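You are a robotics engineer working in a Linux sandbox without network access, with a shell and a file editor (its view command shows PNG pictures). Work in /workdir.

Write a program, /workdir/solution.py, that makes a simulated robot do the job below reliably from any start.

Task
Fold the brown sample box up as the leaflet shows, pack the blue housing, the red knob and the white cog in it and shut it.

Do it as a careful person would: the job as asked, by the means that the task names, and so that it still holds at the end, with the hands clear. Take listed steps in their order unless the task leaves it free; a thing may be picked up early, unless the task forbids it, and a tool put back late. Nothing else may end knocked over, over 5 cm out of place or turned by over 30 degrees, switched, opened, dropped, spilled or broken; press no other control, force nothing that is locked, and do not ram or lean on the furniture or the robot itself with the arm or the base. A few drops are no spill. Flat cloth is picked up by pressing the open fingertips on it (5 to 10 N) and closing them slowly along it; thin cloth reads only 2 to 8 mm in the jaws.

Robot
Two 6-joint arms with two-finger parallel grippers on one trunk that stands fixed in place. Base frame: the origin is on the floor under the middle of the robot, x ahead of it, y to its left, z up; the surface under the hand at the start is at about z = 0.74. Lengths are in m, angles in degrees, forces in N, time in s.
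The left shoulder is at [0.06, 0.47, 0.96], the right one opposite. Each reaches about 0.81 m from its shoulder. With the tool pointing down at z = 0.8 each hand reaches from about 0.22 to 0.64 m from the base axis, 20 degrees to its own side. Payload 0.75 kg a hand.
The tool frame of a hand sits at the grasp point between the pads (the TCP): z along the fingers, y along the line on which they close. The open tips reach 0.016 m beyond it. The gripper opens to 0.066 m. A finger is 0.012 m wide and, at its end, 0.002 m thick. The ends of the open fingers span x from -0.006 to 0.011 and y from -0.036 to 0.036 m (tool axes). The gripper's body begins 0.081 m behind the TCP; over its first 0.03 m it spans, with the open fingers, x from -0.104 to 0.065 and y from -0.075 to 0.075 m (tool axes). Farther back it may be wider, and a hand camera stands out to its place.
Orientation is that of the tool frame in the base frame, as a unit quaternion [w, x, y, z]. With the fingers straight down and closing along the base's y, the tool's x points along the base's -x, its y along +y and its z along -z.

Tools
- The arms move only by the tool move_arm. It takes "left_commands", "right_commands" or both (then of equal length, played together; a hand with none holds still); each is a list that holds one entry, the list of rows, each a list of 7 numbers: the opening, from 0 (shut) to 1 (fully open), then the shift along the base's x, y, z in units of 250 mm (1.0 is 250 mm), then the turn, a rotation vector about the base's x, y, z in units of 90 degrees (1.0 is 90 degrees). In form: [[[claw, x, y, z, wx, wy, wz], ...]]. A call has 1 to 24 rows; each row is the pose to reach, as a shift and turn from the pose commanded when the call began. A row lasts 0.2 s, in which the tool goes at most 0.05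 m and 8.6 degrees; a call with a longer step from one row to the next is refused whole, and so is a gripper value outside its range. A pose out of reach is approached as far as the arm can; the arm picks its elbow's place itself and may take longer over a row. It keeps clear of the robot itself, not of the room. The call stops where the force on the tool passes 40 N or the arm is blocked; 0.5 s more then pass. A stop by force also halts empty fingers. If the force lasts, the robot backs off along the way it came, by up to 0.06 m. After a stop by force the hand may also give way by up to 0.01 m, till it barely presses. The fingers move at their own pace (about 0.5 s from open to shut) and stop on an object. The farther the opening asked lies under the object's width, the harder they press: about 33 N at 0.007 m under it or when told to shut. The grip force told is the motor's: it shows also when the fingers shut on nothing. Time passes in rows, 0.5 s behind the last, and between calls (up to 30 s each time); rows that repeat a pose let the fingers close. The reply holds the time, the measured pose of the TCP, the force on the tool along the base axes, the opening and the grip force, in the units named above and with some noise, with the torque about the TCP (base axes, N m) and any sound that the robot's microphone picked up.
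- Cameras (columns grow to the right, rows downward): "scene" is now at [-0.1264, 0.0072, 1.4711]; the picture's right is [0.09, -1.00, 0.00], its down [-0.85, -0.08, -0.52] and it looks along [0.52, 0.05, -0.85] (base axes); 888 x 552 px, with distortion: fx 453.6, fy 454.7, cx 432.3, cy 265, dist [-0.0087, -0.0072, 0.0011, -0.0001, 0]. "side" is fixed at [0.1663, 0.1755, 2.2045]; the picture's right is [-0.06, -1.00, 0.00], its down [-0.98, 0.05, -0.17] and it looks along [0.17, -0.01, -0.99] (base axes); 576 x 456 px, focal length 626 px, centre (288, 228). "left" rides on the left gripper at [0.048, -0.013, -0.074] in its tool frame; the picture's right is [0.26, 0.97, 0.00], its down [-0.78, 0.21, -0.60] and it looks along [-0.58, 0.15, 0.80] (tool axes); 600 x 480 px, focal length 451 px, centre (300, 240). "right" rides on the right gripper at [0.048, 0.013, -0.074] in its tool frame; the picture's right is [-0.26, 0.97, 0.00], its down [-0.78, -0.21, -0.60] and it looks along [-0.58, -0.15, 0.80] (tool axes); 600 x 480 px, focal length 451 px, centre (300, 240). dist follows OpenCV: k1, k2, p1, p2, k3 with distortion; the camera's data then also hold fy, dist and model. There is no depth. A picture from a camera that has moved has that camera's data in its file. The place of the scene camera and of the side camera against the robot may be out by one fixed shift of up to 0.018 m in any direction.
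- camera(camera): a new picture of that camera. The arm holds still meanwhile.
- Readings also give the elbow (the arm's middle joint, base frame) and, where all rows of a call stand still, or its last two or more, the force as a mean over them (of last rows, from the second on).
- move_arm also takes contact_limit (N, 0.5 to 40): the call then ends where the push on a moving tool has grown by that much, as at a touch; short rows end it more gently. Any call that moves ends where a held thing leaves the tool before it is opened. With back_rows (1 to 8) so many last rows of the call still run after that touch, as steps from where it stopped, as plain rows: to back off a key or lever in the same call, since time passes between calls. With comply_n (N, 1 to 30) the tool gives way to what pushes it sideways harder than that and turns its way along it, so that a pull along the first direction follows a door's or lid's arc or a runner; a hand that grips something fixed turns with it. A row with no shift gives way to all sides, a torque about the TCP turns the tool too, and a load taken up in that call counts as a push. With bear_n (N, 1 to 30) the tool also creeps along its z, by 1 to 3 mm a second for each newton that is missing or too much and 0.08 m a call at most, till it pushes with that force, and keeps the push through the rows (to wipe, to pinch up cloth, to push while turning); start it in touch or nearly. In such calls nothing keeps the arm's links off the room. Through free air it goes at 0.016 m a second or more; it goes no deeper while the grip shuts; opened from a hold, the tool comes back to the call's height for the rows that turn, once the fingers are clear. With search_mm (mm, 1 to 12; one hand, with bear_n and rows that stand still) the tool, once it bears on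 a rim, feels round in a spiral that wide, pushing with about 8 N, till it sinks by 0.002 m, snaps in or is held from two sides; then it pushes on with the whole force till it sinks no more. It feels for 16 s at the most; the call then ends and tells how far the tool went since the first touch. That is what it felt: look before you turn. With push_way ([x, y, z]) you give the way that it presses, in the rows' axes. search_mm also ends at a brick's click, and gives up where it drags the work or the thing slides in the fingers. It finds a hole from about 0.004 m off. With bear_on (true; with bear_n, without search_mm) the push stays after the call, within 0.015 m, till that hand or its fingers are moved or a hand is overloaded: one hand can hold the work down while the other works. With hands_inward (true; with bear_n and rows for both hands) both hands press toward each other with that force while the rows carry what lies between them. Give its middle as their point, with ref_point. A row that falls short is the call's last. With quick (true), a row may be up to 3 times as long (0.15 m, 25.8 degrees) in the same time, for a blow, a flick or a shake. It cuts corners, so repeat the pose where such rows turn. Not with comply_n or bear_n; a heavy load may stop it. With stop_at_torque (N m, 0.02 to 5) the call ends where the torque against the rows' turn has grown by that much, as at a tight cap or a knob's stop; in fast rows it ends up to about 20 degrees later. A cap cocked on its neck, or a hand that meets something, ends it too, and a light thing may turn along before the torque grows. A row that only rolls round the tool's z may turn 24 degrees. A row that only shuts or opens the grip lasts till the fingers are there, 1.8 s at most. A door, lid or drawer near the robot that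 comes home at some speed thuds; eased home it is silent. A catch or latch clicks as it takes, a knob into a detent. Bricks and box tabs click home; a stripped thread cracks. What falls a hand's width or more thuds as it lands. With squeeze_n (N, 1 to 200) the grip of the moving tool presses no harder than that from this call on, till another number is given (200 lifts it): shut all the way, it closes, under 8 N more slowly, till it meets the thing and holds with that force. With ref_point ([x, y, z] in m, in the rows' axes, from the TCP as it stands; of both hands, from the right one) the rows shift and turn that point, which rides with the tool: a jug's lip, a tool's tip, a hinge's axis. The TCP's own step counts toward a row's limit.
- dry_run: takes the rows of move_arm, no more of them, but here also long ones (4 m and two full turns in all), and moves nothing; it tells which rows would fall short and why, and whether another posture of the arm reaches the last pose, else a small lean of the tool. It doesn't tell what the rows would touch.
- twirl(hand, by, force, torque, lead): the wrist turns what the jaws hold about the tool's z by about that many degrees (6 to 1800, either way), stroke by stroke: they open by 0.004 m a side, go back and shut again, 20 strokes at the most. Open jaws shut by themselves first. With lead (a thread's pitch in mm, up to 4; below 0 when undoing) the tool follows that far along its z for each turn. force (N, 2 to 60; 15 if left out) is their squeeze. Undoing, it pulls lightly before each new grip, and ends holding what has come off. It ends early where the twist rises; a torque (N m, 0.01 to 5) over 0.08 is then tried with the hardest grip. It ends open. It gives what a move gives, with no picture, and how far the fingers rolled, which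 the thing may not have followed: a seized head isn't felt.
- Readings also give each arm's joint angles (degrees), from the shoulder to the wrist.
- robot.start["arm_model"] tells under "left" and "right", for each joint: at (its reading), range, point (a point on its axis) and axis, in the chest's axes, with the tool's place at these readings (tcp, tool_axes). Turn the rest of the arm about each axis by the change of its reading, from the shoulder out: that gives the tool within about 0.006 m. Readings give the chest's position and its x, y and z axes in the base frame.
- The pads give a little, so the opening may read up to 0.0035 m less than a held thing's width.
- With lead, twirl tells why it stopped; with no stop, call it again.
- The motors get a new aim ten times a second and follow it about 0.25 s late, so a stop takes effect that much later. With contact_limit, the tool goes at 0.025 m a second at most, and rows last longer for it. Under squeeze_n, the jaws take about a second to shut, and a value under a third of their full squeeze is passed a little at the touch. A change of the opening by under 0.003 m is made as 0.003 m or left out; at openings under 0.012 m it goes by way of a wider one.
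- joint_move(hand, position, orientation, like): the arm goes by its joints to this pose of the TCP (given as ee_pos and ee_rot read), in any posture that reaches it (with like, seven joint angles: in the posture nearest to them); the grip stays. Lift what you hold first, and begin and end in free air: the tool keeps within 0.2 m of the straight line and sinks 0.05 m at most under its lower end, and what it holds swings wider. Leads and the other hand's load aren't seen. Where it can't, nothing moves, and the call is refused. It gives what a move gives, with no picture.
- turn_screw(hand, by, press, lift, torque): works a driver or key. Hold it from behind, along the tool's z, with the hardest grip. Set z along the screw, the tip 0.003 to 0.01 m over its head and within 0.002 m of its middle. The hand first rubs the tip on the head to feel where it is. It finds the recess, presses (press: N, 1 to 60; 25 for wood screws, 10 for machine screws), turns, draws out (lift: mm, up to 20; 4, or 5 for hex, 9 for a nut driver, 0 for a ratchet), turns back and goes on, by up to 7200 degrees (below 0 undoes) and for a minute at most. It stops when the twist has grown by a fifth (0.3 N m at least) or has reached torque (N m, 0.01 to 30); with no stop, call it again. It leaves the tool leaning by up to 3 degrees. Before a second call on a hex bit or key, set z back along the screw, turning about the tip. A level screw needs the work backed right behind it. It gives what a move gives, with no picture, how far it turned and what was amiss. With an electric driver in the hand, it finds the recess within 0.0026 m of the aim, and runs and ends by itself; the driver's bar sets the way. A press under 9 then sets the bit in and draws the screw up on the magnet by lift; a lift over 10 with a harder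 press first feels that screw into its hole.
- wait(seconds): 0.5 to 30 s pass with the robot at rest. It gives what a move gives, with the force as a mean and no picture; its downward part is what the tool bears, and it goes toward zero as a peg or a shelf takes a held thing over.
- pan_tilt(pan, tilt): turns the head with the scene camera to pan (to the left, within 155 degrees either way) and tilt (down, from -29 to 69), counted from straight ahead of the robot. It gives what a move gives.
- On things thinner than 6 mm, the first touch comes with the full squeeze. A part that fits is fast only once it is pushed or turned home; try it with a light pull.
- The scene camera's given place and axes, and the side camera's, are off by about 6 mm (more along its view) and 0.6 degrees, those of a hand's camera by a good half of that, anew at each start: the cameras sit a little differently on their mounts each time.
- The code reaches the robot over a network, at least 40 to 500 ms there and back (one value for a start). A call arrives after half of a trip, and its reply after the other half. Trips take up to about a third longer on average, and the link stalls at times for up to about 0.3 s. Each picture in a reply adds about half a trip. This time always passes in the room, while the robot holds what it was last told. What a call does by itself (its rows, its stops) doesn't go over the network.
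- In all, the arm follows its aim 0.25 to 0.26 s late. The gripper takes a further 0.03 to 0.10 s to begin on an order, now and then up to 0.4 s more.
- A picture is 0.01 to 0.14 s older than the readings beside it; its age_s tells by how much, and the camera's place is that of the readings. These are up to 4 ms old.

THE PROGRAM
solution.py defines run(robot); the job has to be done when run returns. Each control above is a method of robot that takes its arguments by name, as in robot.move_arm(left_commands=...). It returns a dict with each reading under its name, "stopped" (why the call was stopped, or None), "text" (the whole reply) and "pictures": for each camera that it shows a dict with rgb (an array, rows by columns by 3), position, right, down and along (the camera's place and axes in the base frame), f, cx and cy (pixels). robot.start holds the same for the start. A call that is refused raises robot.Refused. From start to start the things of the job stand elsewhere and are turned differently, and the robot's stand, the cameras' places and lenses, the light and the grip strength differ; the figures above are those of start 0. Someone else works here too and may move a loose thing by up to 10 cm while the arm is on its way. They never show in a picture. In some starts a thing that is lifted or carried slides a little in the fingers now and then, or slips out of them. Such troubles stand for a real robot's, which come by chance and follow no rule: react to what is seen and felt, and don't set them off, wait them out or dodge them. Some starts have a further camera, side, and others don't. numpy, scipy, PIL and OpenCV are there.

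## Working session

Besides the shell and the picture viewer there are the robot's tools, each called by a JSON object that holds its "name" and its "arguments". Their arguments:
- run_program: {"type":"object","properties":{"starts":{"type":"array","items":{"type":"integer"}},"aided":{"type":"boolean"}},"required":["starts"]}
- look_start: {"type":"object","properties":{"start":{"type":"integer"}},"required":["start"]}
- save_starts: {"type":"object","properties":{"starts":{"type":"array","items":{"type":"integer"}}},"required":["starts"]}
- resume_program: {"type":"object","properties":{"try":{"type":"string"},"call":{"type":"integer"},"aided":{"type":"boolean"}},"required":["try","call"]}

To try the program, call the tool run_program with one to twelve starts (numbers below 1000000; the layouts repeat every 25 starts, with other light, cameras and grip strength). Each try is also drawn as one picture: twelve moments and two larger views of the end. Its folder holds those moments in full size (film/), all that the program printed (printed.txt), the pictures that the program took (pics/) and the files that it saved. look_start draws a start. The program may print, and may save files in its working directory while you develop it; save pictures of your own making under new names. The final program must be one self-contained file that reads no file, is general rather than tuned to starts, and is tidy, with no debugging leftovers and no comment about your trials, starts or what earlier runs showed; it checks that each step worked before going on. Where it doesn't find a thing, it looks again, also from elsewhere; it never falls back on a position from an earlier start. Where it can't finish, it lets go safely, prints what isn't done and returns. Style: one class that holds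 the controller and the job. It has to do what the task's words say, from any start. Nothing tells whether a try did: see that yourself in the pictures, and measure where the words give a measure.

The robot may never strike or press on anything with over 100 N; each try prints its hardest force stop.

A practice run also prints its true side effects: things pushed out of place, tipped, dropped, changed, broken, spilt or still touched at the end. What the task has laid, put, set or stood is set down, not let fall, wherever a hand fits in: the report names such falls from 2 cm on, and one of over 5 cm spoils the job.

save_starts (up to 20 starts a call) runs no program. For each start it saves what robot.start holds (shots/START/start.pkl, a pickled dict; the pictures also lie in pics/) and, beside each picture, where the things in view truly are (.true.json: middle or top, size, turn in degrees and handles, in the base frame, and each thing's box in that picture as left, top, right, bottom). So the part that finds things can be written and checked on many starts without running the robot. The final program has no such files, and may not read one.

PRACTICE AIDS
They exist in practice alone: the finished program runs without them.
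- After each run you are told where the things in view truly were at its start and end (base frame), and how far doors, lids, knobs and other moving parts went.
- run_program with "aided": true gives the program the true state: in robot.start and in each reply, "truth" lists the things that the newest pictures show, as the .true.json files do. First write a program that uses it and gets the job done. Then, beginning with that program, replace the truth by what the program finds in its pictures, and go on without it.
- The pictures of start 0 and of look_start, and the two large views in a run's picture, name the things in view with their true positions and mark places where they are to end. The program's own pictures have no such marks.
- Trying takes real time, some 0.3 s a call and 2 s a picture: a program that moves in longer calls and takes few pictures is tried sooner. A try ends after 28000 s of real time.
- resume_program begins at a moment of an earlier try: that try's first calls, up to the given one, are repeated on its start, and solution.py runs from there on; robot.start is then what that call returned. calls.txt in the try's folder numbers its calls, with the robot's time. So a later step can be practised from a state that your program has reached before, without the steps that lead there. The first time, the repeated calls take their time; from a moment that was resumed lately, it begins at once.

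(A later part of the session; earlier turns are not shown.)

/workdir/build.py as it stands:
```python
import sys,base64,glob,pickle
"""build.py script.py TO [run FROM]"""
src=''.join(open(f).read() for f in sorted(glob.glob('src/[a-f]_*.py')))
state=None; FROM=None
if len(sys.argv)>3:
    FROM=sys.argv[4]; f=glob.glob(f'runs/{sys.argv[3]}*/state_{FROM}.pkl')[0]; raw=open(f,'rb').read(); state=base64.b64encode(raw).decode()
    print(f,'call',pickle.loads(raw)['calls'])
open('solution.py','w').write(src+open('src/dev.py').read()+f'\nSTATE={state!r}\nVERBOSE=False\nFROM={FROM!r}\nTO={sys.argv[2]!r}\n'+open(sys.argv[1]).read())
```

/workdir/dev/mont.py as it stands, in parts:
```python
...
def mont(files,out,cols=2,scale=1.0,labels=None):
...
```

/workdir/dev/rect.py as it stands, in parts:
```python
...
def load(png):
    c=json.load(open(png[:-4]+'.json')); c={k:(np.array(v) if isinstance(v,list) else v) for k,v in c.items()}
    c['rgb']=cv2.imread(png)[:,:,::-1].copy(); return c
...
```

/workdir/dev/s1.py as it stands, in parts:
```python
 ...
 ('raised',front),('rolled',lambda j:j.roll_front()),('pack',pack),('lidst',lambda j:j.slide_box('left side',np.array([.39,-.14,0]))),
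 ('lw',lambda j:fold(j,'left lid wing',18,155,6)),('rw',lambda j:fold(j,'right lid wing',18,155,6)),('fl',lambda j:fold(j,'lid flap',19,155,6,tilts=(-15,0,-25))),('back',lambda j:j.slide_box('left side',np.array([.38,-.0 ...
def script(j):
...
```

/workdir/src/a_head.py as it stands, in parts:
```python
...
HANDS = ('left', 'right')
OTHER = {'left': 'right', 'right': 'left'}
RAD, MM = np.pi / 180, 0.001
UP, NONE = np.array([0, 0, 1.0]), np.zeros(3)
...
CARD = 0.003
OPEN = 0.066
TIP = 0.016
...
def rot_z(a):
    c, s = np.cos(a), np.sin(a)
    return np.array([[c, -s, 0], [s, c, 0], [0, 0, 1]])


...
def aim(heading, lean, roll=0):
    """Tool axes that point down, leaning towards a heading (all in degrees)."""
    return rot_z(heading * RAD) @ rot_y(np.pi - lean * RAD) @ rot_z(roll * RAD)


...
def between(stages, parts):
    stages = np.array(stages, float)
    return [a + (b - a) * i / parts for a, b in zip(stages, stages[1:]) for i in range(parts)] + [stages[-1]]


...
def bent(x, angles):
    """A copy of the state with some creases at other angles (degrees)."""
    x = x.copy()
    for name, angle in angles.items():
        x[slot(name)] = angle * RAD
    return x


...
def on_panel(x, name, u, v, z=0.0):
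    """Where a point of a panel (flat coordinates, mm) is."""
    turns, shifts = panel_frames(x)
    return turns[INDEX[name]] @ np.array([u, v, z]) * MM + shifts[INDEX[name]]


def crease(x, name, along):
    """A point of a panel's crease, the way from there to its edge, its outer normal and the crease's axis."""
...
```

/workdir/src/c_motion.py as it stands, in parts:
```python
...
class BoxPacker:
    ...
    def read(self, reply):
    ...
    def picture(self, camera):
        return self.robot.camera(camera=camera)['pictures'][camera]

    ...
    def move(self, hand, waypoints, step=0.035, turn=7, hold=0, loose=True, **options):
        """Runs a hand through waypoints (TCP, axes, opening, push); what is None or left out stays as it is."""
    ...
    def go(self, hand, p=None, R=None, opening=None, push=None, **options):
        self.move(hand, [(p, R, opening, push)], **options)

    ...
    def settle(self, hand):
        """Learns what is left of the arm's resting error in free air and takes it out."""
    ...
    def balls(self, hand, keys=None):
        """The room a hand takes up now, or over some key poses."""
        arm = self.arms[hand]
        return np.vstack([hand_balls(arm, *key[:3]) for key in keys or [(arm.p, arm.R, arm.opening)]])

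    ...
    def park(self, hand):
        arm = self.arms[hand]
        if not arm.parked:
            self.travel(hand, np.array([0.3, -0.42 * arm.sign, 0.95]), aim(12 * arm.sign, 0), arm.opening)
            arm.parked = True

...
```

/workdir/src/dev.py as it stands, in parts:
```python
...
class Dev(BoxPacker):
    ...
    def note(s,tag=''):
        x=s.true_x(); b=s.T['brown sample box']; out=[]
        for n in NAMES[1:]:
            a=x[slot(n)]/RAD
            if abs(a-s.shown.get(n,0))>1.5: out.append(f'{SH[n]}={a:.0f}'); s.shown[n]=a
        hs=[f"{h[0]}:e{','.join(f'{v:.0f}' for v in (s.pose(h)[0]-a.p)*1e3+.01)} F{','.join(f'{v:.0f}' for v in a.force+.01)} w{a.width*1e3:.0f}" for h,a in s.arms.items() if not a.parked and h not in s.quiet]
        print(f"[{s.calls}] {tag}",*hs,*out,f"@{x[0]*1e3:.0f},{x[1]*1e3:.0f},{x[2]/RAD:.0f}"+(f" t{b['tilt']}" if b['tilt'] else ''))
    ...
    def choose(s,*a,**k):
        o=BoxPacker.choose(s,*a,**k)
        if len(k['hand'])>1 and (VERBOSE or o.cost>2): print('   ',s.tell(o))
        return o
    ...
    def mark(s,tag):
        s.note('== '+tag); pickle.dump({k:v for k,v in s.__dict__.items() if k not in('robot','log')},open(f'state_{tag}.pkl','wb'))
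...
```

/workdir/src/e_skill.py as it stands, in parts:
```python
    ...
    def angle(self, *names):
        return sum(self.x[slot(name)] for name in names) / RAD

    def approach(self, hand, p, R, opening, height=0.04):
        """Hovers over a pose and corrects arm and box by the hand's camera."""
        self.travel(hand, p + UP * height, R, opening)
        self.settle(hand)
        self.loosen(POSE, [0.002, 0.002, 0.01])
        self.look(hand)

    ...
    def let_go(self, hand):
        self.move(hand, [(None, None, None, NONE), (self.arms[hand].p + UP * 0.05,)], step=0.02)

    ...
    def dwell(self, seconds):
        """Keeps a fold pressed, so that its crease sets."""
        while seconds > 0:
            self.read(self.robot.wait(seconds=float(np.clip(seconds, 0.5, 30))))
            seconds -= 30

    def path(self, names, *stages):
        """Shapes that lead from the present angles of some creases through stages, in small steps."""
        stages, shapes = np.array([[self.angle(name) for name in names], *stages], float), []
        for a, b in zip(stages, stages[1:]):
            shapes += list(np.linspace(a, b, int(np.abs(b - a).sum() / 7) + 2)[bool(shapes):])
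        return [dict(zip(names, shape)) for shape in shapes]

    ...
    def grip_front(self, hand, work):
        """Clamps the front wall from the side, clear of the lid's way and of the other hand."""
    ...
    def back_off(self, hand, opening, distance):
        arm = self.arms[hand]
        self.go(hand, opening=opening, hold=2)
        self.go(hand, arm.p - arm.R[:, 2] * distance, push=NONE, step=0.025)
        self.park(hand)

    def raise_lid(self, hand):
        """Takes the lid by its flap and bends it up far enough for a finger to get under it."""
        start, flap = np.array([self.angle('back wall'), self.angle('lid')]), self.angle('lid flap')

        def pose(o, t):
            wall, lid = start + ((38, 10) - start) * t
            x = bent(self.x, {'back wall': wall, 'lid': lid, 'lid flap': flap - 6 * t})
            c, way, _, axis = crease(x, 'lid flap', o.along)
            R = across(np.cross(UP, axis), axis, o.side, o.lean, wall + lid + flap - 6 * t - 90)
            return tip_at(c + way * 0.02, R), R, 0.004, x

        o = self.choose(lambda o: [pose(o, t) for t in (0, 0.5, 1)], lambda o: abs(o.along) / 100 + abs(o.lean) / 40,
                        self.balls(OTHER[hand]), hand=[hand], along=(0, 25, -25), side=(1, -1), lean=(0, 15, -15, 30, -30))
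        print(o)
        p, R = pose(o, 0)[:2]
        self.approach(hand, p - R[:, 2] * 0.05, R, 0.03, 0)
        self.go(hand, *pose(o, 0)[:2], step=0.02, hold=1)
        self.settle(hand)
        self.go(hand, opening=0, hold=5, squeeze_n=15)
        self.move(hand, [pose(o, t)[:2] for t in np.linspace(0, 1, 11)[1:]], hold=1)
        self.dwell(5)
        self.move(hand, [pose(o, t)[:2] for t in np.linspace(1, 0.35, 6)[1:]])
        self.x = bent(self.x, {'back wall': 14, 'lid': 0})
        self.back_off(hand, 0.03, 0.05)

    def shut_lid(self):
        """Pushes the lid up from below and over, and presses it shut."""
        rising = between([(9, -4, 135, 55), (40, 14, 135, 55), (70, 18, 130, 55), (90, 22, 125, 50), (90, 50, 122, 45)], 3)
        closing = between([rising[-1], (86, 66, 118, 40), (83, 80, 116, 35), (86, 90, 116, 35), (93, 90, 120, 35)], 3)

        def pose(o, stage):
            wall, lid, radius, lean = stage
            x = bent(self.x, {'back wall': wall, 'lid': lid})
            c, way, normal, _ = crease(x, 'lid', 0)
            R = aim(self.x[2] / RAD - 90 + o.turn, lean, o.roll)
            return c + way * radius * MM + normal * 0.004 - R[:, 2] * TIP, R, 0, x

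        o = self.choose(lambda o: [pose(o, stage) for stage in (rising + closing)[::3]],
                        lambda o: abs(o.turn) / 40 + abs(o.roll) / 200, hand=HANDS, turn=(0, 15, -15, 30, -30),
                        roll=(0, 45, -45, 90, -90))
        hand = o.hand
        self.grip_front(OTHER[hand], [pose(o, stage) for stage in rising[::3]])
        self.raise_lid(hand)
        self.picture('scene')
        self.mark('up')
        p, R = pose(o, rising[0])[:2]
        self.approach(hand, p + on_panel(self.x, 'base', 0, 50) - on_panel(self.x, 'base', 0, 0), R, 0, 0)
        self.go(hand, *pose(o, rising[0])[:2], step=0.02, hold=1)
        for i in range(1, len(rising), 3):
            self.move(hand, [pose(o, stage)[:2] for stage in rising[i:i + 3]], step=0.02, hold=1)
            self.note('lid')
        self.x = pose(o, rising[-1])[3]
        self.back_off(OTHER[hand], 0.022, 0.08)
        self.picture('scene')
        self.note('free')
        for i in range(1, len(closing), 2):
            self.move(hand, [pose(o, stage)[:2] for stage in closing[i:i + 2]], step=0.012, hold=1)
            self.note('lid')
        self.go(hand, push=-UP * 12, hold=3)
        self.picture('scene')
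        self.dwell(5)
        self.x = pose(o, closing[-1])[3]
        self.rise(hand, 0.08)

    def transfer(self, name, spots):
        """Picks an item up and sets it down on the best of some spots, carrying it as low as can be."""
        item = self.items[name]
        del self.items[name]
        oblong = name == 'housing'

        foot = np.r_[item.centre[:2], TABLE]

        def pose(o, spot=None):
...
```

{"name": "resume_program", "arguments": {"try": "054_start4", "call": 622, "aided": true}}

```text
start 4: the program ran to its end; ended at 1312 s after 39 calls; force stops 1, the hardest at 40 N; side effects: sample box lid is still touched; picture: runs/057_start4/film.png
truly, at the start (base frame, m): brown sample box middle [0.435, -0.02, 0.741], turned -2.0 degrees; blue housing middle [0.62, 0.39, 0.75], turned 100.0 degrees; brown sample box inside top [0.435, -0.019, 0.743], turned -2.0 degrees; red knob middle [0.516, -0.27, 0.75], turned -91.0 degrees; white cog middle [0.295, -0.218, 0.75], turned -129.0 degrees; brown sample box left back ear middle [0.321, 0.091, 0.741], turned to 0.0 degrees (shut 90.0, open 0.0); brown sample box left lid wing middle [0.335, 0.198, 0.741], turned to 0.0 degrees (shut 90.0, open 0.0); brown sample box back wall middle [0.438, 0.088, 0.741], turned to -0.0 degrees (shut 90.0, open 0.0); brown sample box left side middle [0.317, -0.016, 0.741], turned to 0.0 degrees (shut 90.0, open 0.0); brown sample box lid middle [0.442, 0.191, 0.741], turned to 0.0 degrees (shut 90.0, open 0.0); brown sample box left front ear middle [0.313, -0.124, 0.741], turned to -0.0 degrees (shut 90.0, open 0.0); brown sample box front wall middle [0.431, -0.129, 0.741], turned to -0.0 degrees (shut 90.0, open 0.0); brown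 sample box wall top middle [0.43, -0.158, 0.741], turned to -0.0 degrees (shut 90.0, open 0.0); brown sample box inner wall middle [0.429, -0.188, 0.741], turned to -0.0 degrees (shut 90.0, open 0.0); brown sample box lid flap middle [0.446, 0.289, 0.741], turned to 0.0 degrees (shut 90.0, open 0.0); brown sample box right back ear middle [0.556, 0.083, 0.741], turned to 0.0 degrees (shut 90.0, open 0.0)
truly, at the end (base frame, m): brown sample box middle [0.388, -0.059, 0.741], turned -6.0 degrees; blue housing middle [0.403, -0.032, 0.753], turned 116.0 degrees; brown sample box inside top [0.389, -0.058, 0.743], turned -6.0 degrees; red knob middle [0.427, -0.114, 0.753], turned -29.0 degrees; white cog middle [0.344, -0.088, 0.753], turned -80.0 degrees; brown sample box lid middle [0.389, -0.053, 0.808], turned to 79.4 degrees (shut 90.0, open 0.0); brown sample box lid flap middle [0.38, -0.14, 0.804], turned to 68.4 degrees (shut 90.0, open 0.0); brown sample box wall top middle [0.38, -0.137, 0.795], turned to 79.9 degrees (shut 90.0, open 0.0); brown sample box inner wall middle [0.381, -0.134, 0.77], turned to 99.2 degrees (shut 90.0, open 0.0); brown sample box right lid wing middle [0.471, -0.069, 0.789], turned to 101.8 degrees (shut 90.0, open 0.0); brown sample box front wall middle [0.38, -0.141, 0.768], turned to 89.6 degrees (shut 90.0, open 0.0); brown sample box left lid wing middle [0.303, -0.051, 0.789], turned to 92.1 degrees (shut 90.0, open 0.0); brown sample box right side middle [0.48, -0.069, 0.768], turned to 89.6 degrees (shut 90.0, open 0.0); brown sample box back wall middle [0.397, 0.022, 0.768], turned to 90.1 degrees (shut 90.0, open 0.0); brown sample box left side middle [0.297, -0.05, 0.768], turned to 89.0 degrees (shut 90.0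, open 0.0); brown sample box right back ear middle [0.459, 0.012, 0.768], turned to 89.7 degrees (shut 90.0, open 0.0)
truly, parts that move: brown sample box left back ear turns from 90 (shut) to 0 (open) degrees: 0 at the start, 0 to 90 on the way, 90 at the end; brown sample box left lid wing turns from 90 (shut) to 0 (open) degrees: 0 at the start, 0 to 92.3 on the way, 92.1 at the end; brown sample box back wall turns from 90 (shut) to 0 (open) degrees: -0 at the start, -0 to 90.6 on the way, 90.1 at the end; brown sample box left side turns from 90 (shut) to 0 (open) degrees: 0 at the start, 0 to 89.1 on the way, 89 at the end; brown sample box lid turns from 90 (shut) to 0 (open) degrees: 0 at the start, -1.3 to 79.4 on the way, 79.4 at the end; brown sample box left front ear turns from 90 (shut) to 0 (open) degrees: -0 at the start, -0 to 90 on the way, 89.6 at the end; brown sample box front wall turns from 90 (shut) to 0 (open) degrees: -0 at the start, -0 to 90.4 on the way, 89.6 at the end; brown sample box wall top turns from 90 (shut) to 0 (open) degrees: -0 at the start, -0 to 80.3 on the way, 79.9 at the end
namespace(hand='right', along=-55, side=-1, height=0.024, lean=-40, cost=np.float64(1.6471021133524988))
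namespace(hand='left', along=0, side=1, lean=15, cost=np.float64(0.5033699141414721))
[637] peak l:e2,5,1 F-7,15,-0 w2 r:e-2,1,1 F1,6,-1 w9 lid=14 fl=89 @377,-36,-2 t3
[643] == up r:e-3,1,1 F1,7,-0 w8 bw=9 lid=-1 fl=91 @376,-38,-2
[648] lid l:e3,0,-1 F2,1,-8 w0 r:e-1,-1,1 F2,6,-1 w8 lid=13 lbe=85 @379,-40,-3
[649] lid l:e0,-2,-2 F-8,7,1 w0 r:e-1,-1,1 F2,5,-1 w8 bw=73 lbe=88 @379,-40,-3
[650] lid l:e1,-1,-3 F-7,9,2 w0 r:e-1,-1,1 F1,7,0 w8 bw=90 lid=18 lbe=90 @379,-40,-3
[651] lid l:e1,-2,-2 F-6,10,3 w0 r:e-1,-1,1 F3,5,0 w8 lid=48 @379,-40,-3
[655] free l:e1,-2,-3 F-8,10,3 w0 rbe=90 @379,-39,-5
[656] lid l:e-0,-4,-2 F-8,10,4 w0 lid=56 @379,-39,-5
[657] lid l:e-1,-4,-1 F-9,11,2 w0 lid=64 @379,-39,-5
[658] lid l:e-1,-4,-1 F-10,12,3 w0 lid=72 @379,-39,-5
[659] lid l:e3,-6,14 F-8,16,15 w0 @384,-47,-5
[660] lid l:e8,-8,27 F-11,21,23 w0 @388,-56,-5
   STOP move_arm stopped in row 3 (left hand): the force on the tool passed its limit a
RuntimeError('the left hand was stopped: stopped in row 3 (left hand): the force on the tool passed its limit at 40 N (the readings are from after the stop); the commanded pose is now the measured one') [('script', 1128), ('<lambda>', 1125), ('shut_lid', 971), ('move', 471)]
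[661] fail l:e0,0,0 F6,-9,-6 w0 lid=79 fl=66 @388,-59,-6
```

View /workdir/runs/057_start4/film.png

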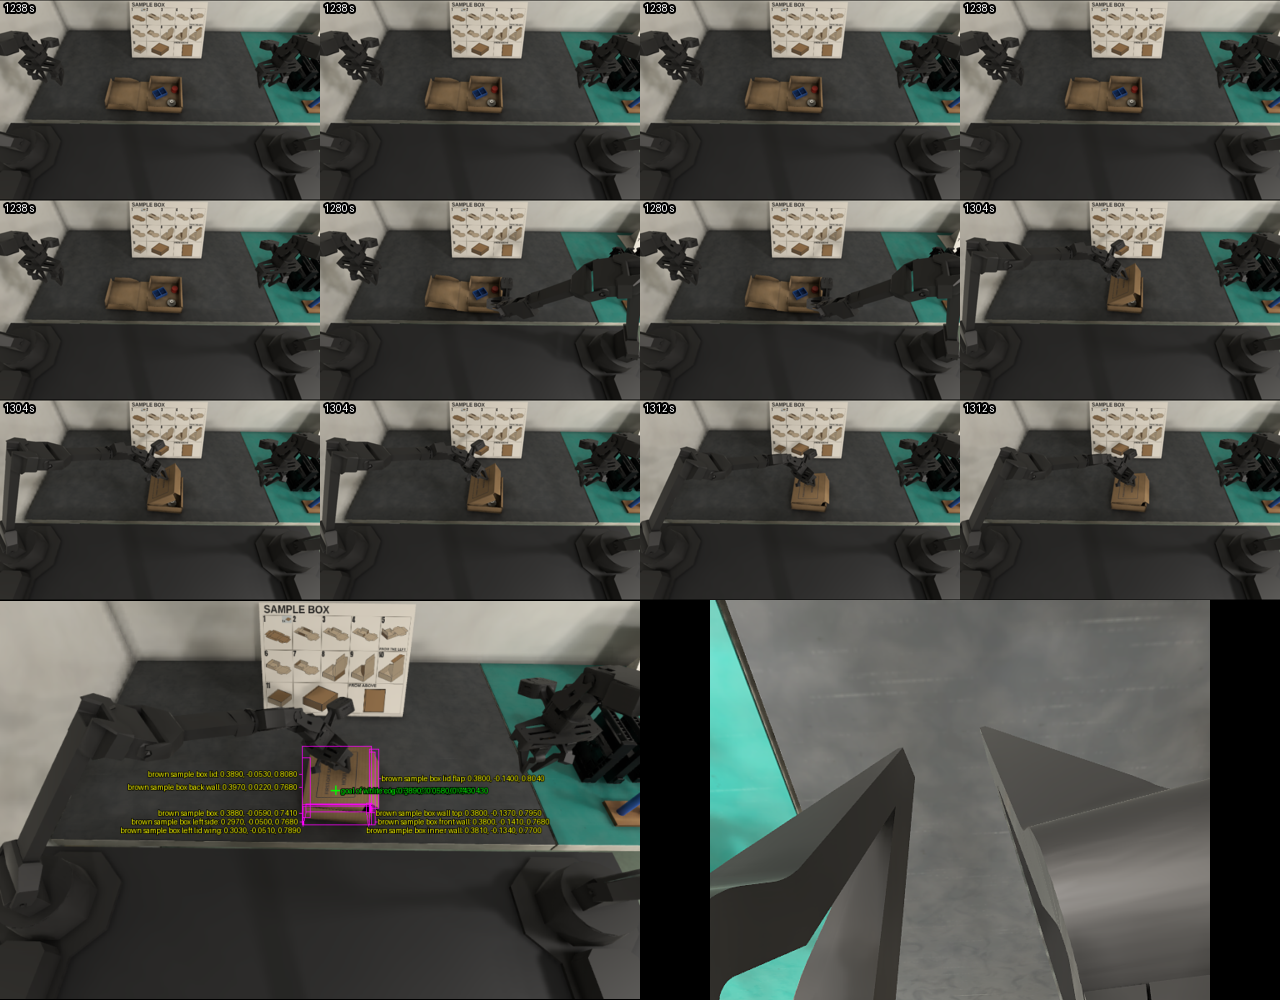

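```bash
cd /workdir && ls runs/057_start4 runs/057_start4/pics runs/057_start4/film start0 start0/pics; cat dev/mont.py dev/raw.py
```

```text
runs/057_start4:
calls.txt
film
film.png
log.pkl
pics
printed.txt
solution.py
state_up.pkl

runs/057_start4/film:
00_1238s.png
01_1238s.png
02_1238s.png
03_1238s.png
04_1238s.png
05_1280s.png
06_1280s.png
07_1304s.png
08_1304s.png
09_1304s.png
10_1312s.png
11_1312s.png

runs/057_start4/pics:
689_scene.json
689_scene.png
693_right.json
693_right.png
701_left.json
701_left.png
710_scene.json
710_scene.png
713_left.json
713_left.png
722_scene.json
722_scene.png

start0:
pics

start0/pics:
000_left.json
000_left.png
000_right.json
000_right.png
000_scene.json
000_scene.png
000_side.json
000_side.png
import sys, cv2, numpy as np
def mont(files,out,cols=2,scale=1.0,labels=None):
    ims=[cv2.imread(f) if isinstance(f,str) else f for f in files]
    ims=[cv2.resize(i,None,fx=scale,fy=scale,interpolation=cv2.INTER_AREA if scale<1 else cv2.INTER_CUBIC) for i in ims]
    h=max(i.shape[0] for i in ims); w=max(i.shape[1] for i in ims)
    rows=(len(ims)+cols-1)//cols
    M=np.zeros((rows*h,cols*w,3),np.uint8)
    for k,i in enumerate(ims):
        r,c=divmod(k,cols); M[r*h:r*h+i.shape[0],c*w:c*w+i.shape[1]]=i
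        lab=labels[k] if labels else (files[k][-40:] if isinstance(files[k],str) else str(k))
        cv2.putText(M,lab,(c*w+4,r*h+14),0,0.45,(0,255,255),1)
    cv2.imwrite(out,M)
if __name__=='__main__':
    mont(sys.argv[4:],sys.argv[1],int(sys.argv[2]),float(sys.argv[3]))
import numpy as np
SH={'left front ear':'lfe','right front ear':'rfe','left back ear':'lbe','right back ear':'rbe','left side':'ls','right side':'rs','front wall':'fw','wall top':'wt','inner wall':'iw','back wall':'bw','lid':'lid','left lid wing':'lw','right lid wing':'rw','lid flap':'fl'}
class Raw:
    def __init__(s,robot): s.r=robot; s.last={}
    def show(s,tag,r,h):
        ang={SH[t['name'][17:]]:t['now'] for t in r.get('truth') or [] if 'now' in t}
        ch=' '.join(f'{k}={v:.0f}' for k,v in ang.items() if abs(v-s.last.get(k,0))>1); s.last.update({k:v for k,v in ang.items() if abs(v-s.last.get(k,0))>1})
        snd=[l[:80] for l in r['text'].split('\n') if any(k in l for k in('click','thud','sound','crack'))]
        print(tag,np.round(np.array(r[h+'_ee_pos'])*1e3).astype(int).tolist(),np.round(r[h+'_force']).astype(int).tolist(),f"w{r[h+'_gripper_width']*1e3:.0f} g{r[h+'_finger_force']:.0f}",ch,(r['stopped'] or '')[:70],*snd)
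    def m(s,h,w,d=(0,0,0),t=(0,0,0),n=2,hold=2,**k):
        rows=[[w/66,*(np.array(d)/250*a).tolist(),*(np.array(t)/90*a).tolist()] for a in list(np.arange(1,n+1)/n)+[1]*hold]
        r=s.r.move_arm(**{h+'_commands':[rows]},**k); s.show(f'{h[0]} {w} {d}',r,h); return r
```

```bash
cd /workdir && ls v pics | head -80; python3 - <<'E'
import json
T=json.load(open('shots/4/pics/000_scene.true.json'))
T=T if isinstance(T,list) else T['things']
for t in T: print({k:v for k,v in t.items() if k not in('box',)})
E
```

```text
pics:

v:
m.png
m1.png
m2.png
{'name': 'brown sample box', 'centre': [0.435, -0.02, 0.741], 'size': [0.183, 0.163, 0.003], 'yaw': -2.0, 'tilt': 0, 'foot_top_z': [0.74, 0.743]}
{'name': 'blue housing', 'centre': [0.62, 0.39, 0.75], 'size': [0.066, 0.044, 0.02], 'yaw': 100.0, 'tilt': 0, 'foot_top_z': [0.74, 0.76]}
{'name': 'brown sample box inside', 'top': [0.435, -0.019, 0.743], 'size': [0.156, 0.126], 'yaw': -2.0}
{'name': 'red knob', 'centre': [0.516, -0.27, 0.75], 'size': [0.04, 0.04, 0.02], 'yaw': -91.0, 'tilt': 0, 'foot_top_z': [0.74, 0.76]}
{'name': 'white cog', 'centre': [0.295, -0.218, 0.75], 'size': [0.041, 0.041, 0.02], 'yaw': -129.0, 'tilt': 0, 'foot_top_z': [0.74, 0.76]}
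{'name': 'brown sample box left back ear', 'centre': [0.321, 0.091, 0.741], 'handles': [[0.332, 0.114, 0.741]], 'moves': 'turns', 'axis': [1.0, -0.03, 0.0], 'pivot': [0.319, 0.062, 0.741], 'now': 0.0, 'shut_open': [90.0, 0.0]}
{'name': 'brown sample box left lid wing', 'centre': [0.335, 0.198, 0.741], 'handles': [[0.319, 0.211, 0.741]], 'moves': 'turns', 'axis': [0.03, 1.0, 0.0], 'pivot': [0.355, 0.194, 0.741], 'now': 0.0, 'shut_open': [90.0, 0.0]}
{'name': 'brown sample box back wall', 'centre': [0.438, 0.088, 0.741], 'moves': 'turns', 'axis': [1.0, -0.03, 0.0], 'pivot': [0.438, 0.061, 0.741], 'now': -0.0, 'shut_open': [90.0, 0.0]}
{'name': 'brown sample box left side', 'centre': [0.317, -0.016, 0.741], 'moves': 'turns', 'axis': [0.03, 1.0, 0.0], 'pivot': [0.343, -0.017, 0.741], 'now': 0.0, 'shut_open': [90.0, 0.0]}
{'name': 'brown sample box lid', 'centre': [0.442, 0.191, 0.741], 'moves': 'turns', 'axis': [1.0, -0.03, 0.0], 'pivot': [0.439, 0.114, 0.741], 'now': 0.0, 'shut_open': [90.0, 0.0]}
{'name': 'brown sample box left front ear', 'centre': [0.313, -0.124, 0.741], 'handles': [[0.323, -0.147, 0.741]], 'moves': 'turns', 'axis': [-1.0, 0.03, 0.0], 'pivot': [0.313, -0.094, 0.741], 'now': -0.0, 'shut_open': [90.0, 0.0]}
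{'name': 'brown sample box front wall', 'centre': [0.431, -0.129, 0.741], 'moves': 'turns', 'axis': [-1.0, 0.03, 0.0], 'pivot': [0.432, -0.102, 0.741], 'now': -0.0, 'shut_open': [90.0, 0.0]}
{'name': 'brown sample box wall top', 'centre': [0.43, -0.158, 0.741], 'moves': 'turns', 'axis': [-1.0, 0.03, 0.0], 'pivot': [0.43, -0.155, 0.741], 'now': -0.0, 'shut_open': [90.0, 0.0]}
{'name': 'brown sample box inner wall', 'centre': [0.429, -0.188, 0.741], 'handles': [[0.428, -0.206, 0.741]], 'moves': 'turns', 'axis': [-1.0, 0.03, 0.0], 'pivot': [0.43, -0.162, 0.741], 'now': -0.0, 'shut_open': [90.0, 0.0]}
{'name': 'brown sample box lid flap', 'centre': [0.446, 0.289, 0.741], 'handles': [[0.446, 0.304, 0.741]], 'moves': 'turns', 'axis': [1.0, -0.03, 0.0], 'pivot': [0.445, 0.267, 0.741], 'now': 0.0, 'shut_open': [90.0, 0.0]}
{'name': 'brown sample box right back ear', 'centre': [0.556, 0.083, 0.741], 'handles': [[0.553, 0.106, 0.741]], 'moves': 'turns', 'axis': [1.0, -0.03, 0.0], 'pivot': [0.556, 0.054, 0.741], 'now': 0.0, 'shut_open': [90.0, 0.0]}
```

```bash
cd /workdir && sed -i "s/fold(j,'lid flap',19,155,6,tilts/fold(j,'lid flap',19,174,6,strength=1.3,tilts/" dev/s1.py && python3 build.py dev/s1.py shut 054 rw
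```

```text
runs/054_start4/state_rw.pkl call 557
```

{"name": "resume_program", "arguments": {"try": "054_start4", "call": 557, "aided": true}}

```text
start 4: the program ran to its end; ended at 1324 s after 109 calls; force stops 0; side effects: none; picture: runs/058_start4/film.png
truly, at the start (base frame, m): brown sample box middle [0.435, -0.02, 0.741], turned -2.0 degrees; blue housing middle [0.62, 0.39, 0.75], turned 100.0 degrees; brown sample box inside top [0.435, -0.019, 0.743], turned -2.0 degrees; red knob middle [0.516, -0.27, 0.75], turned -91.0 degrees; white cog middle [0.295, -0.218, 0.75], turned -129.0 degrees; brown sample box left back ear middle [0.321, 0.091, 0.741], turned to 0.0 degrees (shut 90.0, open 0.0); brown sample box left lid wing middle [0.335, 0.198, 0.741], turned to 0.0 degrees (shut 90.0, open 0.0); brown sample box back wall middle [0.438, 0.088, 0.741], turned to -0.0 degrees (shut 90.0, open 0.0); brown sample box left side middle [0.317, -0.016, 0.741], turned to 0.0 degrees (shut 90.0, open 0.0); brown sample box lid middle [0.442, 0.191, 0.741], turned to 0.0 degrees (shut 90.0, open 0.0); brown sample box left front ear middle [0.313, -0.124, 0.741], turned to -0.0 degrees (shut 90.0, open 0.0); brown sample box front wall middle [0.431, -0.129, 0.741], turned to -0.0 degrees (shut 90.0, open 0.0); brown sample box wall top middle [0.43, -0.158, 0.741], turned to -0.0 degrees (shut 90.0, open 0.0); brown sample box inner wall middle [0.429, -0.188, 0.741], turned to -0.0 degrees (shut 90.0, open 0.0); brown sample box lid flap middle [0.446, 0.289, 0.741], turned to 0.0 degrees (shut 90.0, open 0.0); brown sample box right back ear middle [0.556, 0.083, 0.741], turned to 0.0 degrees (shut 90.0, open 0.0)
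truly, at the end (base frame, m): brown sample box middle [0.378, -0.031, 0.741], turned -2.0 degrees; blue housing middle [0.387, 0.002, 0.753], turned 122.0 degrees; brown sample box inside top [0.379, -0.029, 0.743], turned -2.0 degrees; red knob middle [0.42, -0.071, 0.753], turned -23.0 degrees; white cog middle [0.335, -0.063, 0.753], turned -76.0 degrees; brown sample box wall top middle [0.375, -0.109, 0.795], turned to 79.6 degrees (shut 90.0, open 0.0); spacer tube middle [0.325, -0.757, 0.828], turned -90.0 degrees; brown sample box front wall middle [0.375, -0.113, 0.768], turned to 89.6 degrees (shut 90.0, open 0.0); brown sample box inner wall middle [0.375, -0.106, 0.77], turned to 99.5 degrees (shut 90.0, open 0.0); brown sample box lid middle [0.382, 0.058, 0.856], turned to 56.6 degrees (shut 90.0, open 0.0); brown sample box left lid wing middle [0.295, 0.041, 0.852], turned to 91.8 degrees (shut 90.0, open 0.0); trimmed frame middle [0.517, -0.726, 0.815], turned 179.0 degrees; brown sample box back wall middle [0.383, 0.067, 0.763], turned to 52.4 degrees (shut 90.0, open 0.0); brown sample box left back ear middle [0.32, 0.051, 0.768], turned to 87.1 degrees (shut 90.0, open 0.0); brown sample box lid flap middle [0.38, 0.014, 0.917], turned to 101.4 degrees (shut 90.0, open 0.0); spacer tube middle [0.325, -0.817, 0.828], turned -90.0 degrees
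truly, parts that move: brown sample box left back ear turns from 90 (shut) to 0 (open) degrees: 0 at the start, 0 to 90 on the way, 87.1 at the end; brown sample box left lid wing turns from 90 (shut) to 0 (open) degrees: 0 at the start, 0 to 157.9 on the way, 91.8 at the end; brown sample box back wall turns from 90 (shut) to 0 (open) degrees: -0 at the start, -0.1 to 90.5 on the way, 52.4 at the end; brown sample box left side turns from 90 (shut) to 0 (open) degrees: 0 at the start, 0 to 90 on the way, 89.6 at the end; brown sample box lid turns from 90 (shut) to 0 (open) degrees: 0 at the start, -1.5 to 92.4 on the way, 56.6 at the end; brown sample box left front ear turns from 90 (shut) to 0 (open) degrees: -0 at the start, -0 to 90 on the way, 89.6 at the end; brown sample box front wall turns from 90 (shut) to 0 (open) degrees: -0 at the start, -0 to 90.4 on the way, 89.6 at the end; brown sample box wall top turns from 90 (shut) to 0 (open) degrees: -0 at the start, -0 to 80 on the way, 79.6 at the end
[577] prised l:e-0,-9,10 F-4,17,2 w66 r:e1,-1,-2 F3,-1,16 w0 fl=43 @387,-135,-1
[583] lift fl=18 @387,-135,-1
[601] peak l:e-1,2,-1 F-10,12,20 w66 r:e1,2,-0 F0,1,15 w0 fl=172 @387,-135,-1
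[608] == fl fl=103 @387,-135,-1
[621] == back @378,-37,-2
namespace(hand='right', along=-55, side=-1, height=0.024, lean=-40, cost=np.float64(1.6472158382917392))
namespace(hand='left', along=0, side=1, lean=15, cost=np.float64(0.5445310047099561))
[635] peak l:e3,4,-1 F-8,16,1 w2 r:e-0,5,1 F2,5,-2 w9 lid=14 fl=98 @380,-30,-3 t3
[641] == up r:e-1,6,1 F1,5,-1 w8 bw=9 lid=-1 fl=100 @377,-29,-1
[647] lid l:e5,1,2 F6,1,-5 w0 r:e1,4,1 F2,5,-1 w8 lid=12 lbe=85 @379,-32,-2
[648] lid l:e2,-1,-0 F-8,7,2 w0 r:e1,4,1 F2,5,0 w8 lbe=88 @379,-32,-2
[649] lid l:e3,1,-0 F-9,10,1 w0 r:e1,4,1 F2,4,-0 w8 bw=90 lid=18 lbe=90 @379,-32,-2
[650] lid l:e3,-1,0 F-7,11,2 w0 r:e0,4,1 F2,4,-1 w8 lid=46 @379,-31,-2
[654] free l:e3,-1,0 F-6,10,3 w0 rbe=90 @379,-32,-3
[655] lid l:e3,-2,1 F-9,10,3 w0 lid=54 @379,-32,-3
[656] lid l:e2,-2,1 F-9,11,2 w0 lid=61 @379,-32,-3
[657] lid l:e2,-2,2 F-7,10,2 w0 lid=68 @379,-32,-3
[658] lid l:e2,-1,1 F-8,11,5 w0 lid=79 @379,-32,-3
[659] lid l:e2,-1,-0 F-7,11,4 w0 lid=87 @379,-32,-3
[660] lid l:e3,1,0 F-8,12,5 w0 lid=92 @379,-32,-3
[662] peak l:e3,1,-2 F-4,9,18 w0 @379,-32,-3
[666] == shut bw=52 lid=57 lbe=87 @378,-31,-2
```

```bash
cd /workdir && python3 - <<'E'
import re
s=open('src/e_skill.py').read()
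a=s.index('    def shut_lid(self):'); b=s.index('    def transfer(')
new='''    def shut_lid(self):
        """One hand pushes the lid up and over and straddles its hinge; the other tucks the flap in."""
        rising = between([(9, -4, 135, 55, 0), (40, 14, 135, 55, 0), (70, 18, 125, 55, 0), (90, 22, 100, 55, 0),
                          (90, 40, 70, 52, 0.03), (90, 52, 58, 45, OPEN)], 3)

        def pushing(o, stage):
            wall, lid, radius, lean, width = stage
            x = bent(self.x, {'back wall': wall, 'lid': lid})
            c, way, normal, _ = crease(x, 'lid', 0)
            R = aim(self.x[2] / RAD - 90, lean, o.roll)
            return c + way * radius * MM + normal * CARD / 2 - R @ [0.001, np.sign(o.roll) * width / 2, TIP], R, width, x

        def straddling(o, lid):
            return pushing(o, (90, lid, 58 + (lid - 52) / 9, 45 - (lid - 52) * 0.82, OPEN))

        def tucking(o, lid, flap, radius, back=0.0):
            x = bent(self.x, {'back wall': 90, 'lid': lid, 'lid flap': flap})
            c, way, normal, _ = crease(x, 'lid flap', 0)
            R = aim(self.x[2] / RAD + 90, o.lean, o.roll)
            return (c + way * radius * MM + normal * (0.004 + back) - R @ [0.001, 0, TIP], R, 0,
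                    -normal * np.interp(flap, [self.angle('lid flap'), 105], [0, 250 / radius]), x)

        o = self.choose(lambda o: [pushing(o, stage) for stage in rising[::3]] + [straddling(o, 90)], lambda o: 0,
                        hand=HANDS, roll=(90, -90))
        hand, helper = o.hand, OTHER[o.hand]
        print(o)
        self.grip_front(helper, [pushing(o, stage) for stage in rising[::3]])
        self.raise_lid(hand)
        p, R = pushing(o, rising[0])[:2]
        self.approach(hand, p + on_panel(self.x, 'base', 0, 50) - on_panel(self.x, 'base', 0, 0), R, 0, 0)
        self.go(hand, *pushing(o, rising[0])[:2], step=0.02, hold=1)
        for i in range(1, len(rising), 3):
            self.move(hand, [pushing(o, stage)[:3] for stage in rising[i:i + 3]], step=0.02, hold=1)
            self.note('lid')
        self.x = pushing(o, rising[-1])[3]
        self.back_off(helper, 0.022, 0.08)
        self.move(hand, [straddling(o, lid)[:2] for lid in (58, 63, 68)], step=0.01, hold=1)
        self.x = straddling(o, 68)[3]
        self.picture('scene')
        self.mark('straddled')
        self.tuck(o, straddling, tucking)

    def tuck(self, o, straddling, tucking):
        hand, helper = o.hand, OTHER[o.hand]
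        flap, forward = self.angle('lid flap'), rot_z(self.x[2]) @ [0, -1, 0]
        t = self.choose(lambda t: [(*key[:3], key[4]) for key in (tucking(t, 68, flap, 33), tucking(t, 77, 104, 26))],
                        lambda t: abs(t.lean - 35) / 40, self.balls(hand), hand=[helper], lean=(25, 35, 45), roll=(0, 90, -90))
        print(t)
        self.approach(helper, *tucking(t, 68, flap, 33, 0.03)[:3], 0)
        self.go(helper, *tucking(t, 68, flap, 33, 0.006)[:3], step=0.015, hold=1)
        self.settle(helper)
        self.note('at flap')
        for lid, bend, radius in (68, 75, 33), (68, 90, 33), (68, 104, 33), (71, 104, 33), (74, 104, 31), (77, 102, 25):
            p, R, _, push, _ = tucking(t, lid, bend, radius)
            self.go(helper, p, R, 0, push, step=0.006, hold=1)
            self.go(hand, *straddling(o, lid)[:3], forward * -(push @ forward) - UP * 3, step=0.006, hold=1)
            self.note('tuck')
        self.picture('scene')
        self.go(helper, push=NONE)
        self.go(hand, push=-UP * 5)
        self.go(helper, self.arms[helper].p + forward * 0.03 + UP * 0.02, step=0.015)
        self.note('tucked')
        for lid in 82, 87, 91:
            self.go(hand, *straddling(o, lid)[:3], -UP * 8, step=0.005, hold=2)
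            self.note('press')
        self.x = bent(self.x, {'lid': 90, 'lid flap': 90})
        self.park(helper)
        self.dwell(5)
        self.let_go(hand)
        self.picture('scene')
        self.note('free')
        self.dwell(30)

'''
s=s[:a]+new+s[b:]
s=s.replace("""        self.x = bent(self.x, {'back wall': 14, 'lid': 0})""","""        self.x = bent(self.x, {'back wall': 11, 'lid': 0})""")
open('src/e_skill.py','w').write(s)
E
sed -i "s/fold(j,'lid flap',19,174,6,strength=1.3,tilts/fold(j,'lid flap',19,100,4,tilts/" dev/s1.py
python3 - <<'E'
import numpy as np
exec(open('/workdir/src/a_head.py').read())
for r in (90,-90): print(r, aim(-90,45,r).round(2))
E
python3 build.py dev/s1.py shut; timeout 550 python3 dev/fake.py 4 | tail -22
```

```text
90 [[ 1.    0.    0.  ]
 [ 0.   -0.71 -0.71]
 [-0.    0.71 -0.71]]
-90 [[-1.    0.    0.  ]
 [-0.    0.71 -0.71]
 [-0.   -0.71 -0.71]]
prise right lid wing
    left side=1 alon=250 lean=25 ramp=-7 cost=0.758 | right turn=20 lean=25 roll=-90 lid u=30 v=174 cost=1.38 3s
sweep right lid wing
    left side=-1 alon=235 lean=25 ramp=-7 tilt=0 cost=0.783 | right turn=20 lean=25 roll=45 lid u=30 v=174 cost=1.5 6s
== rw 487.6
prise lid flap
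    left side=1 alon=0 lean=-8 ramp=-12 cost=0.077 | right turn=0 lean=25 roll=0 lid u=45 v=150 cost=1.18 1s
sweep lid flap
    left side=1 alon=0 lean=-8 ramp=-14 tilt=-15 cost=0.0788 | right turn=20 lean=25 roll=45 lid u=45 v=150 cost=1.51 4s
== fl 527.2
slide_box left side
    right alon=0 side=1 lean=0 shar=1 cost=0.0364
== back 539.6
shut_lid
    left roll=-90 cost=0.506
namespace(hand='left', roll=-90, cost=np.float64(0.5058465113706784))
namespace(hand='right', along=-55, side=-1, height=0.032, lean=-40, cost=np.float64(2.638762508663782))
raise_lid left
namespace(hand='left', along=0, side=1, lean=0, cost=np.float64(0.051130638201281955))
== straddled 571.8000000000001
namespace(hand='right', lean=35, roll=90, cost=np.float64(0.007686997079615776))
== shut 589.4
```

```bash
cd /workdir && python3 build.py dev/s1.py shut 054 rw
```

```text
runs/054_start4/state_rw.pkl call 557
```

{"name": "resume_program", "arguments": {"try": "054_start4", "call": 557, "aided": true}}

```text
start 4: the program ran to its end; ended at 1374 s after 131 calls; force stops 0; side effects: none; picture: runs/059_start4/film.png
truly, at the start (base frame, m): brown sample box middle [0.435, -0.02, 0.741], turned -2.0 degrees; blue housing middle [0.62, 0.39, 0.75], turned 100.0 degrees; brown sample box inside top [0.435, -0.019, 0.743], turned -2.0 degrees; red knob middle [0.516, -0.27, 0.75], turned -91.0 degrees; white cog middle [0.295, -0.218, 0.75], turned -129.0 degrees; brown sample box left back ear middle [0.321, 0.091, 0.741], turned to 0.0 degrees (shut 90.0, open 0.0); brown sample box left lid wing middle [0.335, 0.198, 0.741], turned to 0.0 degrees (shut 90.0, open 0.0); brown sample box back wall middle [0.438, 0.088, 0.741], turned to -0.0 degrees (shut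 90.0, open 0.0); brown sample box left side middle [0.317, -0.016, 0.741], turned to 0.0 degrees (shut 90.0, open 0.0); brown sample box lid middle [0.442, 0.191, 0.741], turned to 0.0 degrees (shut 90.0, open 0.0); brown sample box left front ear middle [0.313, -0.124, 0.741], turned to -0.0 degrees (shut 90.0, open 0.0); brown sample box front wall middle [0.431, -0.129, 0.741], turned to -0.0 degrees (shut 90.0, open 0.0); brown sample box wall top middle [0.43, -0.158, 0.741], turned to -0.0 degrees (shut 90.0, open 0.0); brown sample box inner wall middle [0.429, -0.188, 0.741], turned to -0.0 degrees (shut 90.0, open 0.0); brown sample box lid flap middle [0.446, 0.289, 0.741], turned to 0.0 degrees (shut 90.0, open 0.0); brown sample box right back ear middle [0.556, 0.083, 0.741], turned to 0.0 degrees (shut 90.0, open 0.0)
truly, at the end (base frame, m): brown sample box middle [0.375, -0.068, 0.741], turned -3.0 degrees; blue housing middle [0.383, -0.028, 0.753], turned 123.0 degrees; brown sample box inside top [0.375, -0.066, 0.743], turned -3.0 degrees; red knob middle [0.42, -0.099, 0.753], turned -20.0 degrees; white cog middle [0.333, -0.098, 0.753], turned -76.0 degrees; brown sample box wall top middle [0.37, -0.146, 0.795], turned to 79.9 degrees (shut 90.0, open 0.0); brown sample box front wall middle [0.37, -0.149, 0.768], turned to 89.6 degrees (shut 90.0, open 0.0); brown sample box inner wall middle [0.37, -0.142, 0.77], turned to 99.2 degrees (shut 90.0, open 0.0); spacer tube middle [0.325, -0.757, 0.828], turned -90.0 degrees; brown sample box left side middle [0.283, -0.062, 0.768], turned to 89.1 degrees (shut 90.0, open 0.0); trimmed frame middle [0.517, -0.726, 0.815], turned 179.0 degrees; brown sample box lid middle [0.38, 0.028, 0.857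], turned to 54.1 degrees (shut 90.0, open 0.0); spacer tube middle [0.325, -0.817, 0.828], turned -90.0 degrees; brown sample box left lid wing middle [0.293, 0.012, 0.855], turned to 92.0 degrees (shut 90.0, open 0.0); brown sample box lid flap middle [0.378, -0.005, 0.948], turned to 22.1 degrees (shut 90.0, open 0.0); peg board middle [0.325, -0.787, 0.76], turned -90.0 degrees
truly, parts that move: brown sample box left back ear turns from 90 (shut) to 0 (open) degrees: 0 at the start, 0 to 90.1 on the way, 88.8 at the end; brown sample box left lid wing turns from 90 (shut) to 0 (open) degrees: 0 at the start, 0 to 96.9 on the way, 92 at the end; brown sample box back wall turns from 90 (shut) to 0 (open) degrees: -0 at the start, -0.1 to 90.5 on the way, 78.3 at the end; brown sample box left side turns from 90 (shut) to 0 (open) degrees: 0 at the start, 0 to 89.1 on the way, 89.1 at the end; brown sample box lid turns from 90 (shut) to 0 (open) degrees: 0 at the start, -0.3 to 90.6 on the way, 54.1 at the end; brown sample box left front ear turns from 90 (shut) to 0 (open) degrees: -0 at the start, -0 to 90 on the way, 89.6 at the end; brown sample box front wall turns from 90 (shut) to 0 (open) degrees: -0 at the start, -0 to 90.4 on the way, 89.6 at the end; brown sample box wall top turns from 90 (shut) to 0 (open) degrees: -0 at the start, -0 to 80.1 on the way, 79.9 at the end
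[577] prised l:e-1,-12,13 F-5,16,2 w66 r:e-1,-0,-2 F-1,-10,17 w0 fl=47 @387,-136,-1
[583] lift fl=20 @387,-136,-1
[600] peak l:e0,4,-2 F-9,12,2 w66 r:e0,0,-2 F-0,-0,14 w0 fl=85 @387,-136,-1
[607] == fl fl=48 @387,-136,-1
[619] == back @385,-40,-3
namespace(hand='left', roll=-90, cost=np.float64(0.22973217265405943))
namespace(hand='right', along=-45, side=-1, height=0.032, lean=-40, cost=np.float64(4.425340110094366))
namespace(hand='left', along=0, side=1, lean=0, cost=np.float64(0.0542036412401705))
[636] peak l:e2,4,1 F-8,9,-3 w2 r:e-2,-2,-1 F-1,-4,2 w9 lid=15 fl=45 @383,-44,-2 t2
[646] lid l:e4,3,-2 F5,0,-7 w0 r:e-2,-2,-2 F-2,-2,3 w9 bw=10 lid=12 fl=48 lbe=85 @383,-45,-3
[647] lid l:e4,-1,-4 F-8,7,2 w0 r:e-2,-2,-1 F0,-3,4 w9 lbe=88 @383,-46,-3
[648] lid l:e6,3,-3 F-7,9,4 w0 r:e-2,-2,-2 F-1,-2,3 w9 bw=90 lid=17 rbe=90 @383,-46,-3
[649] lid l:e14,6,11 F2,7,13 w31 r:e-2,-3,-1 F-2,-1,3 w9 lid=25 @383,-46,-3
[650] lid l:e23,8,15 F-6,15,16 w66 r:e-2,-4,-2 F-1,-1,3 w9 lbe=90 lw=94 @386,-49,-5
[655] == straddled l:e8,1,3 F-7,9,5 w66 lid=52 lw=92 @378,-59,-4
namespace(hand='right', lean=35, roll=90, cost=np.float64(0.016520996162383735))
[662] at flap l:e8,1,3 F-5,9,6 w66 r:e0,-2,-1 F-8,-9,1 w0 fl=57 @378,-59,-4
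[664] tuck l:e8,1,3 F-3,11,10 w66 r:e1,-1,-1 F-5,-10,2 w0 fl=87 @378,-59,-4
[666] tuck l:e8,1,3 F-4,11,9 w66 r:e-0,2,-1 F-4,-9,1 w0 fl=102 @378,-60,-5
[668] tuck l:e6,-3,4 F4,4,7 w66 r:e-4,7,2 F-2,-7,2 w0 lid=49 fl=123 @376,-63,-5
[670] tuck l:e1,-7,6 F-7,13,9 w66 r:e-8,9,2 F3,-2,3 w0 lid=53 fl=131 @373,-65,-5
[672] tuck l:e1,-8,7 F-7,16,9 w66 r:e-8,10,3 F1,-3,3 w0 lid=55 fl=135 @372,-66,-5
[674] tuck l:e1,-7,10 F-8,19,11 w65 r:e-8,10,3 F1,-4,3 w0 @372,-67,-5
[678] tucked l:e0,-8,10 F-1,1,16 w66 r:e-9,3,-6 F7,5,-11 w0 fl=85 @373,-68,-5
[679] press l:e1,-7,14 F-7,10,22 w66 r:e-8,-0,-7 F6,3,-10 w0 lid=57 fl=82 @373,-68,-4
[680] press l:e3,-8,19 F-13,17,26 w66 r:e-5,-4,-8 F7,1,-10 w0 fl=79 @375,-70,-4
[681] press l:e3,-8,23 F-15,21,28 w66 r:e-5,-5,-8 F6,1,-11 w0 @375,-70,-3
[682] peak l:e1,-4,1 F0,-1,12 w66 bw=88 lid=91 @375,-67,-3
[685] free l:e0,-1,-3 F-0,-0,-7 w66 bw=78 lid=57 fl=22 @375,-68,-3
[685] peak l:e0,-1,-3 F-0,-0,-7 w66 @375,-68,-3
[688] == shut lid=54 @375,-68,-3
```

```bash
cd /workdir && ls runs/059_start4/pics/*.png | tail -8; python3 - <<'E'
import cv2,glob,sys
sys.path.insert(0,'dev')
from mont import mont
fs=sorted(glob.glob('runs/059_start4/pics/*.png'))[-6:]
ims=[]
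for f in fs:
    i=cv2.imread(f)
    ims.append(cv2.resize(i[100:380,250:600],(600,480),interpolation=cv2.INTER_CUBIC) if 'scene' in f else i)
mont(ims,'v/m.png',3,0.8,[f[-14:] for f in fs])
E
```

```text
runs/059_start4/pics/688_right.png
runs/059_start4/pics/696_left.png
runs/059_start4/pics/709_left.png
runs/059_start4/pics/721_scene.png
runs/059_start4/pics/725_right.png
runs/059_start4/pics/741_scene.png
runs/059_start4/pics/751_scene.png
runs/059_start4/pics/754_scene.png
```

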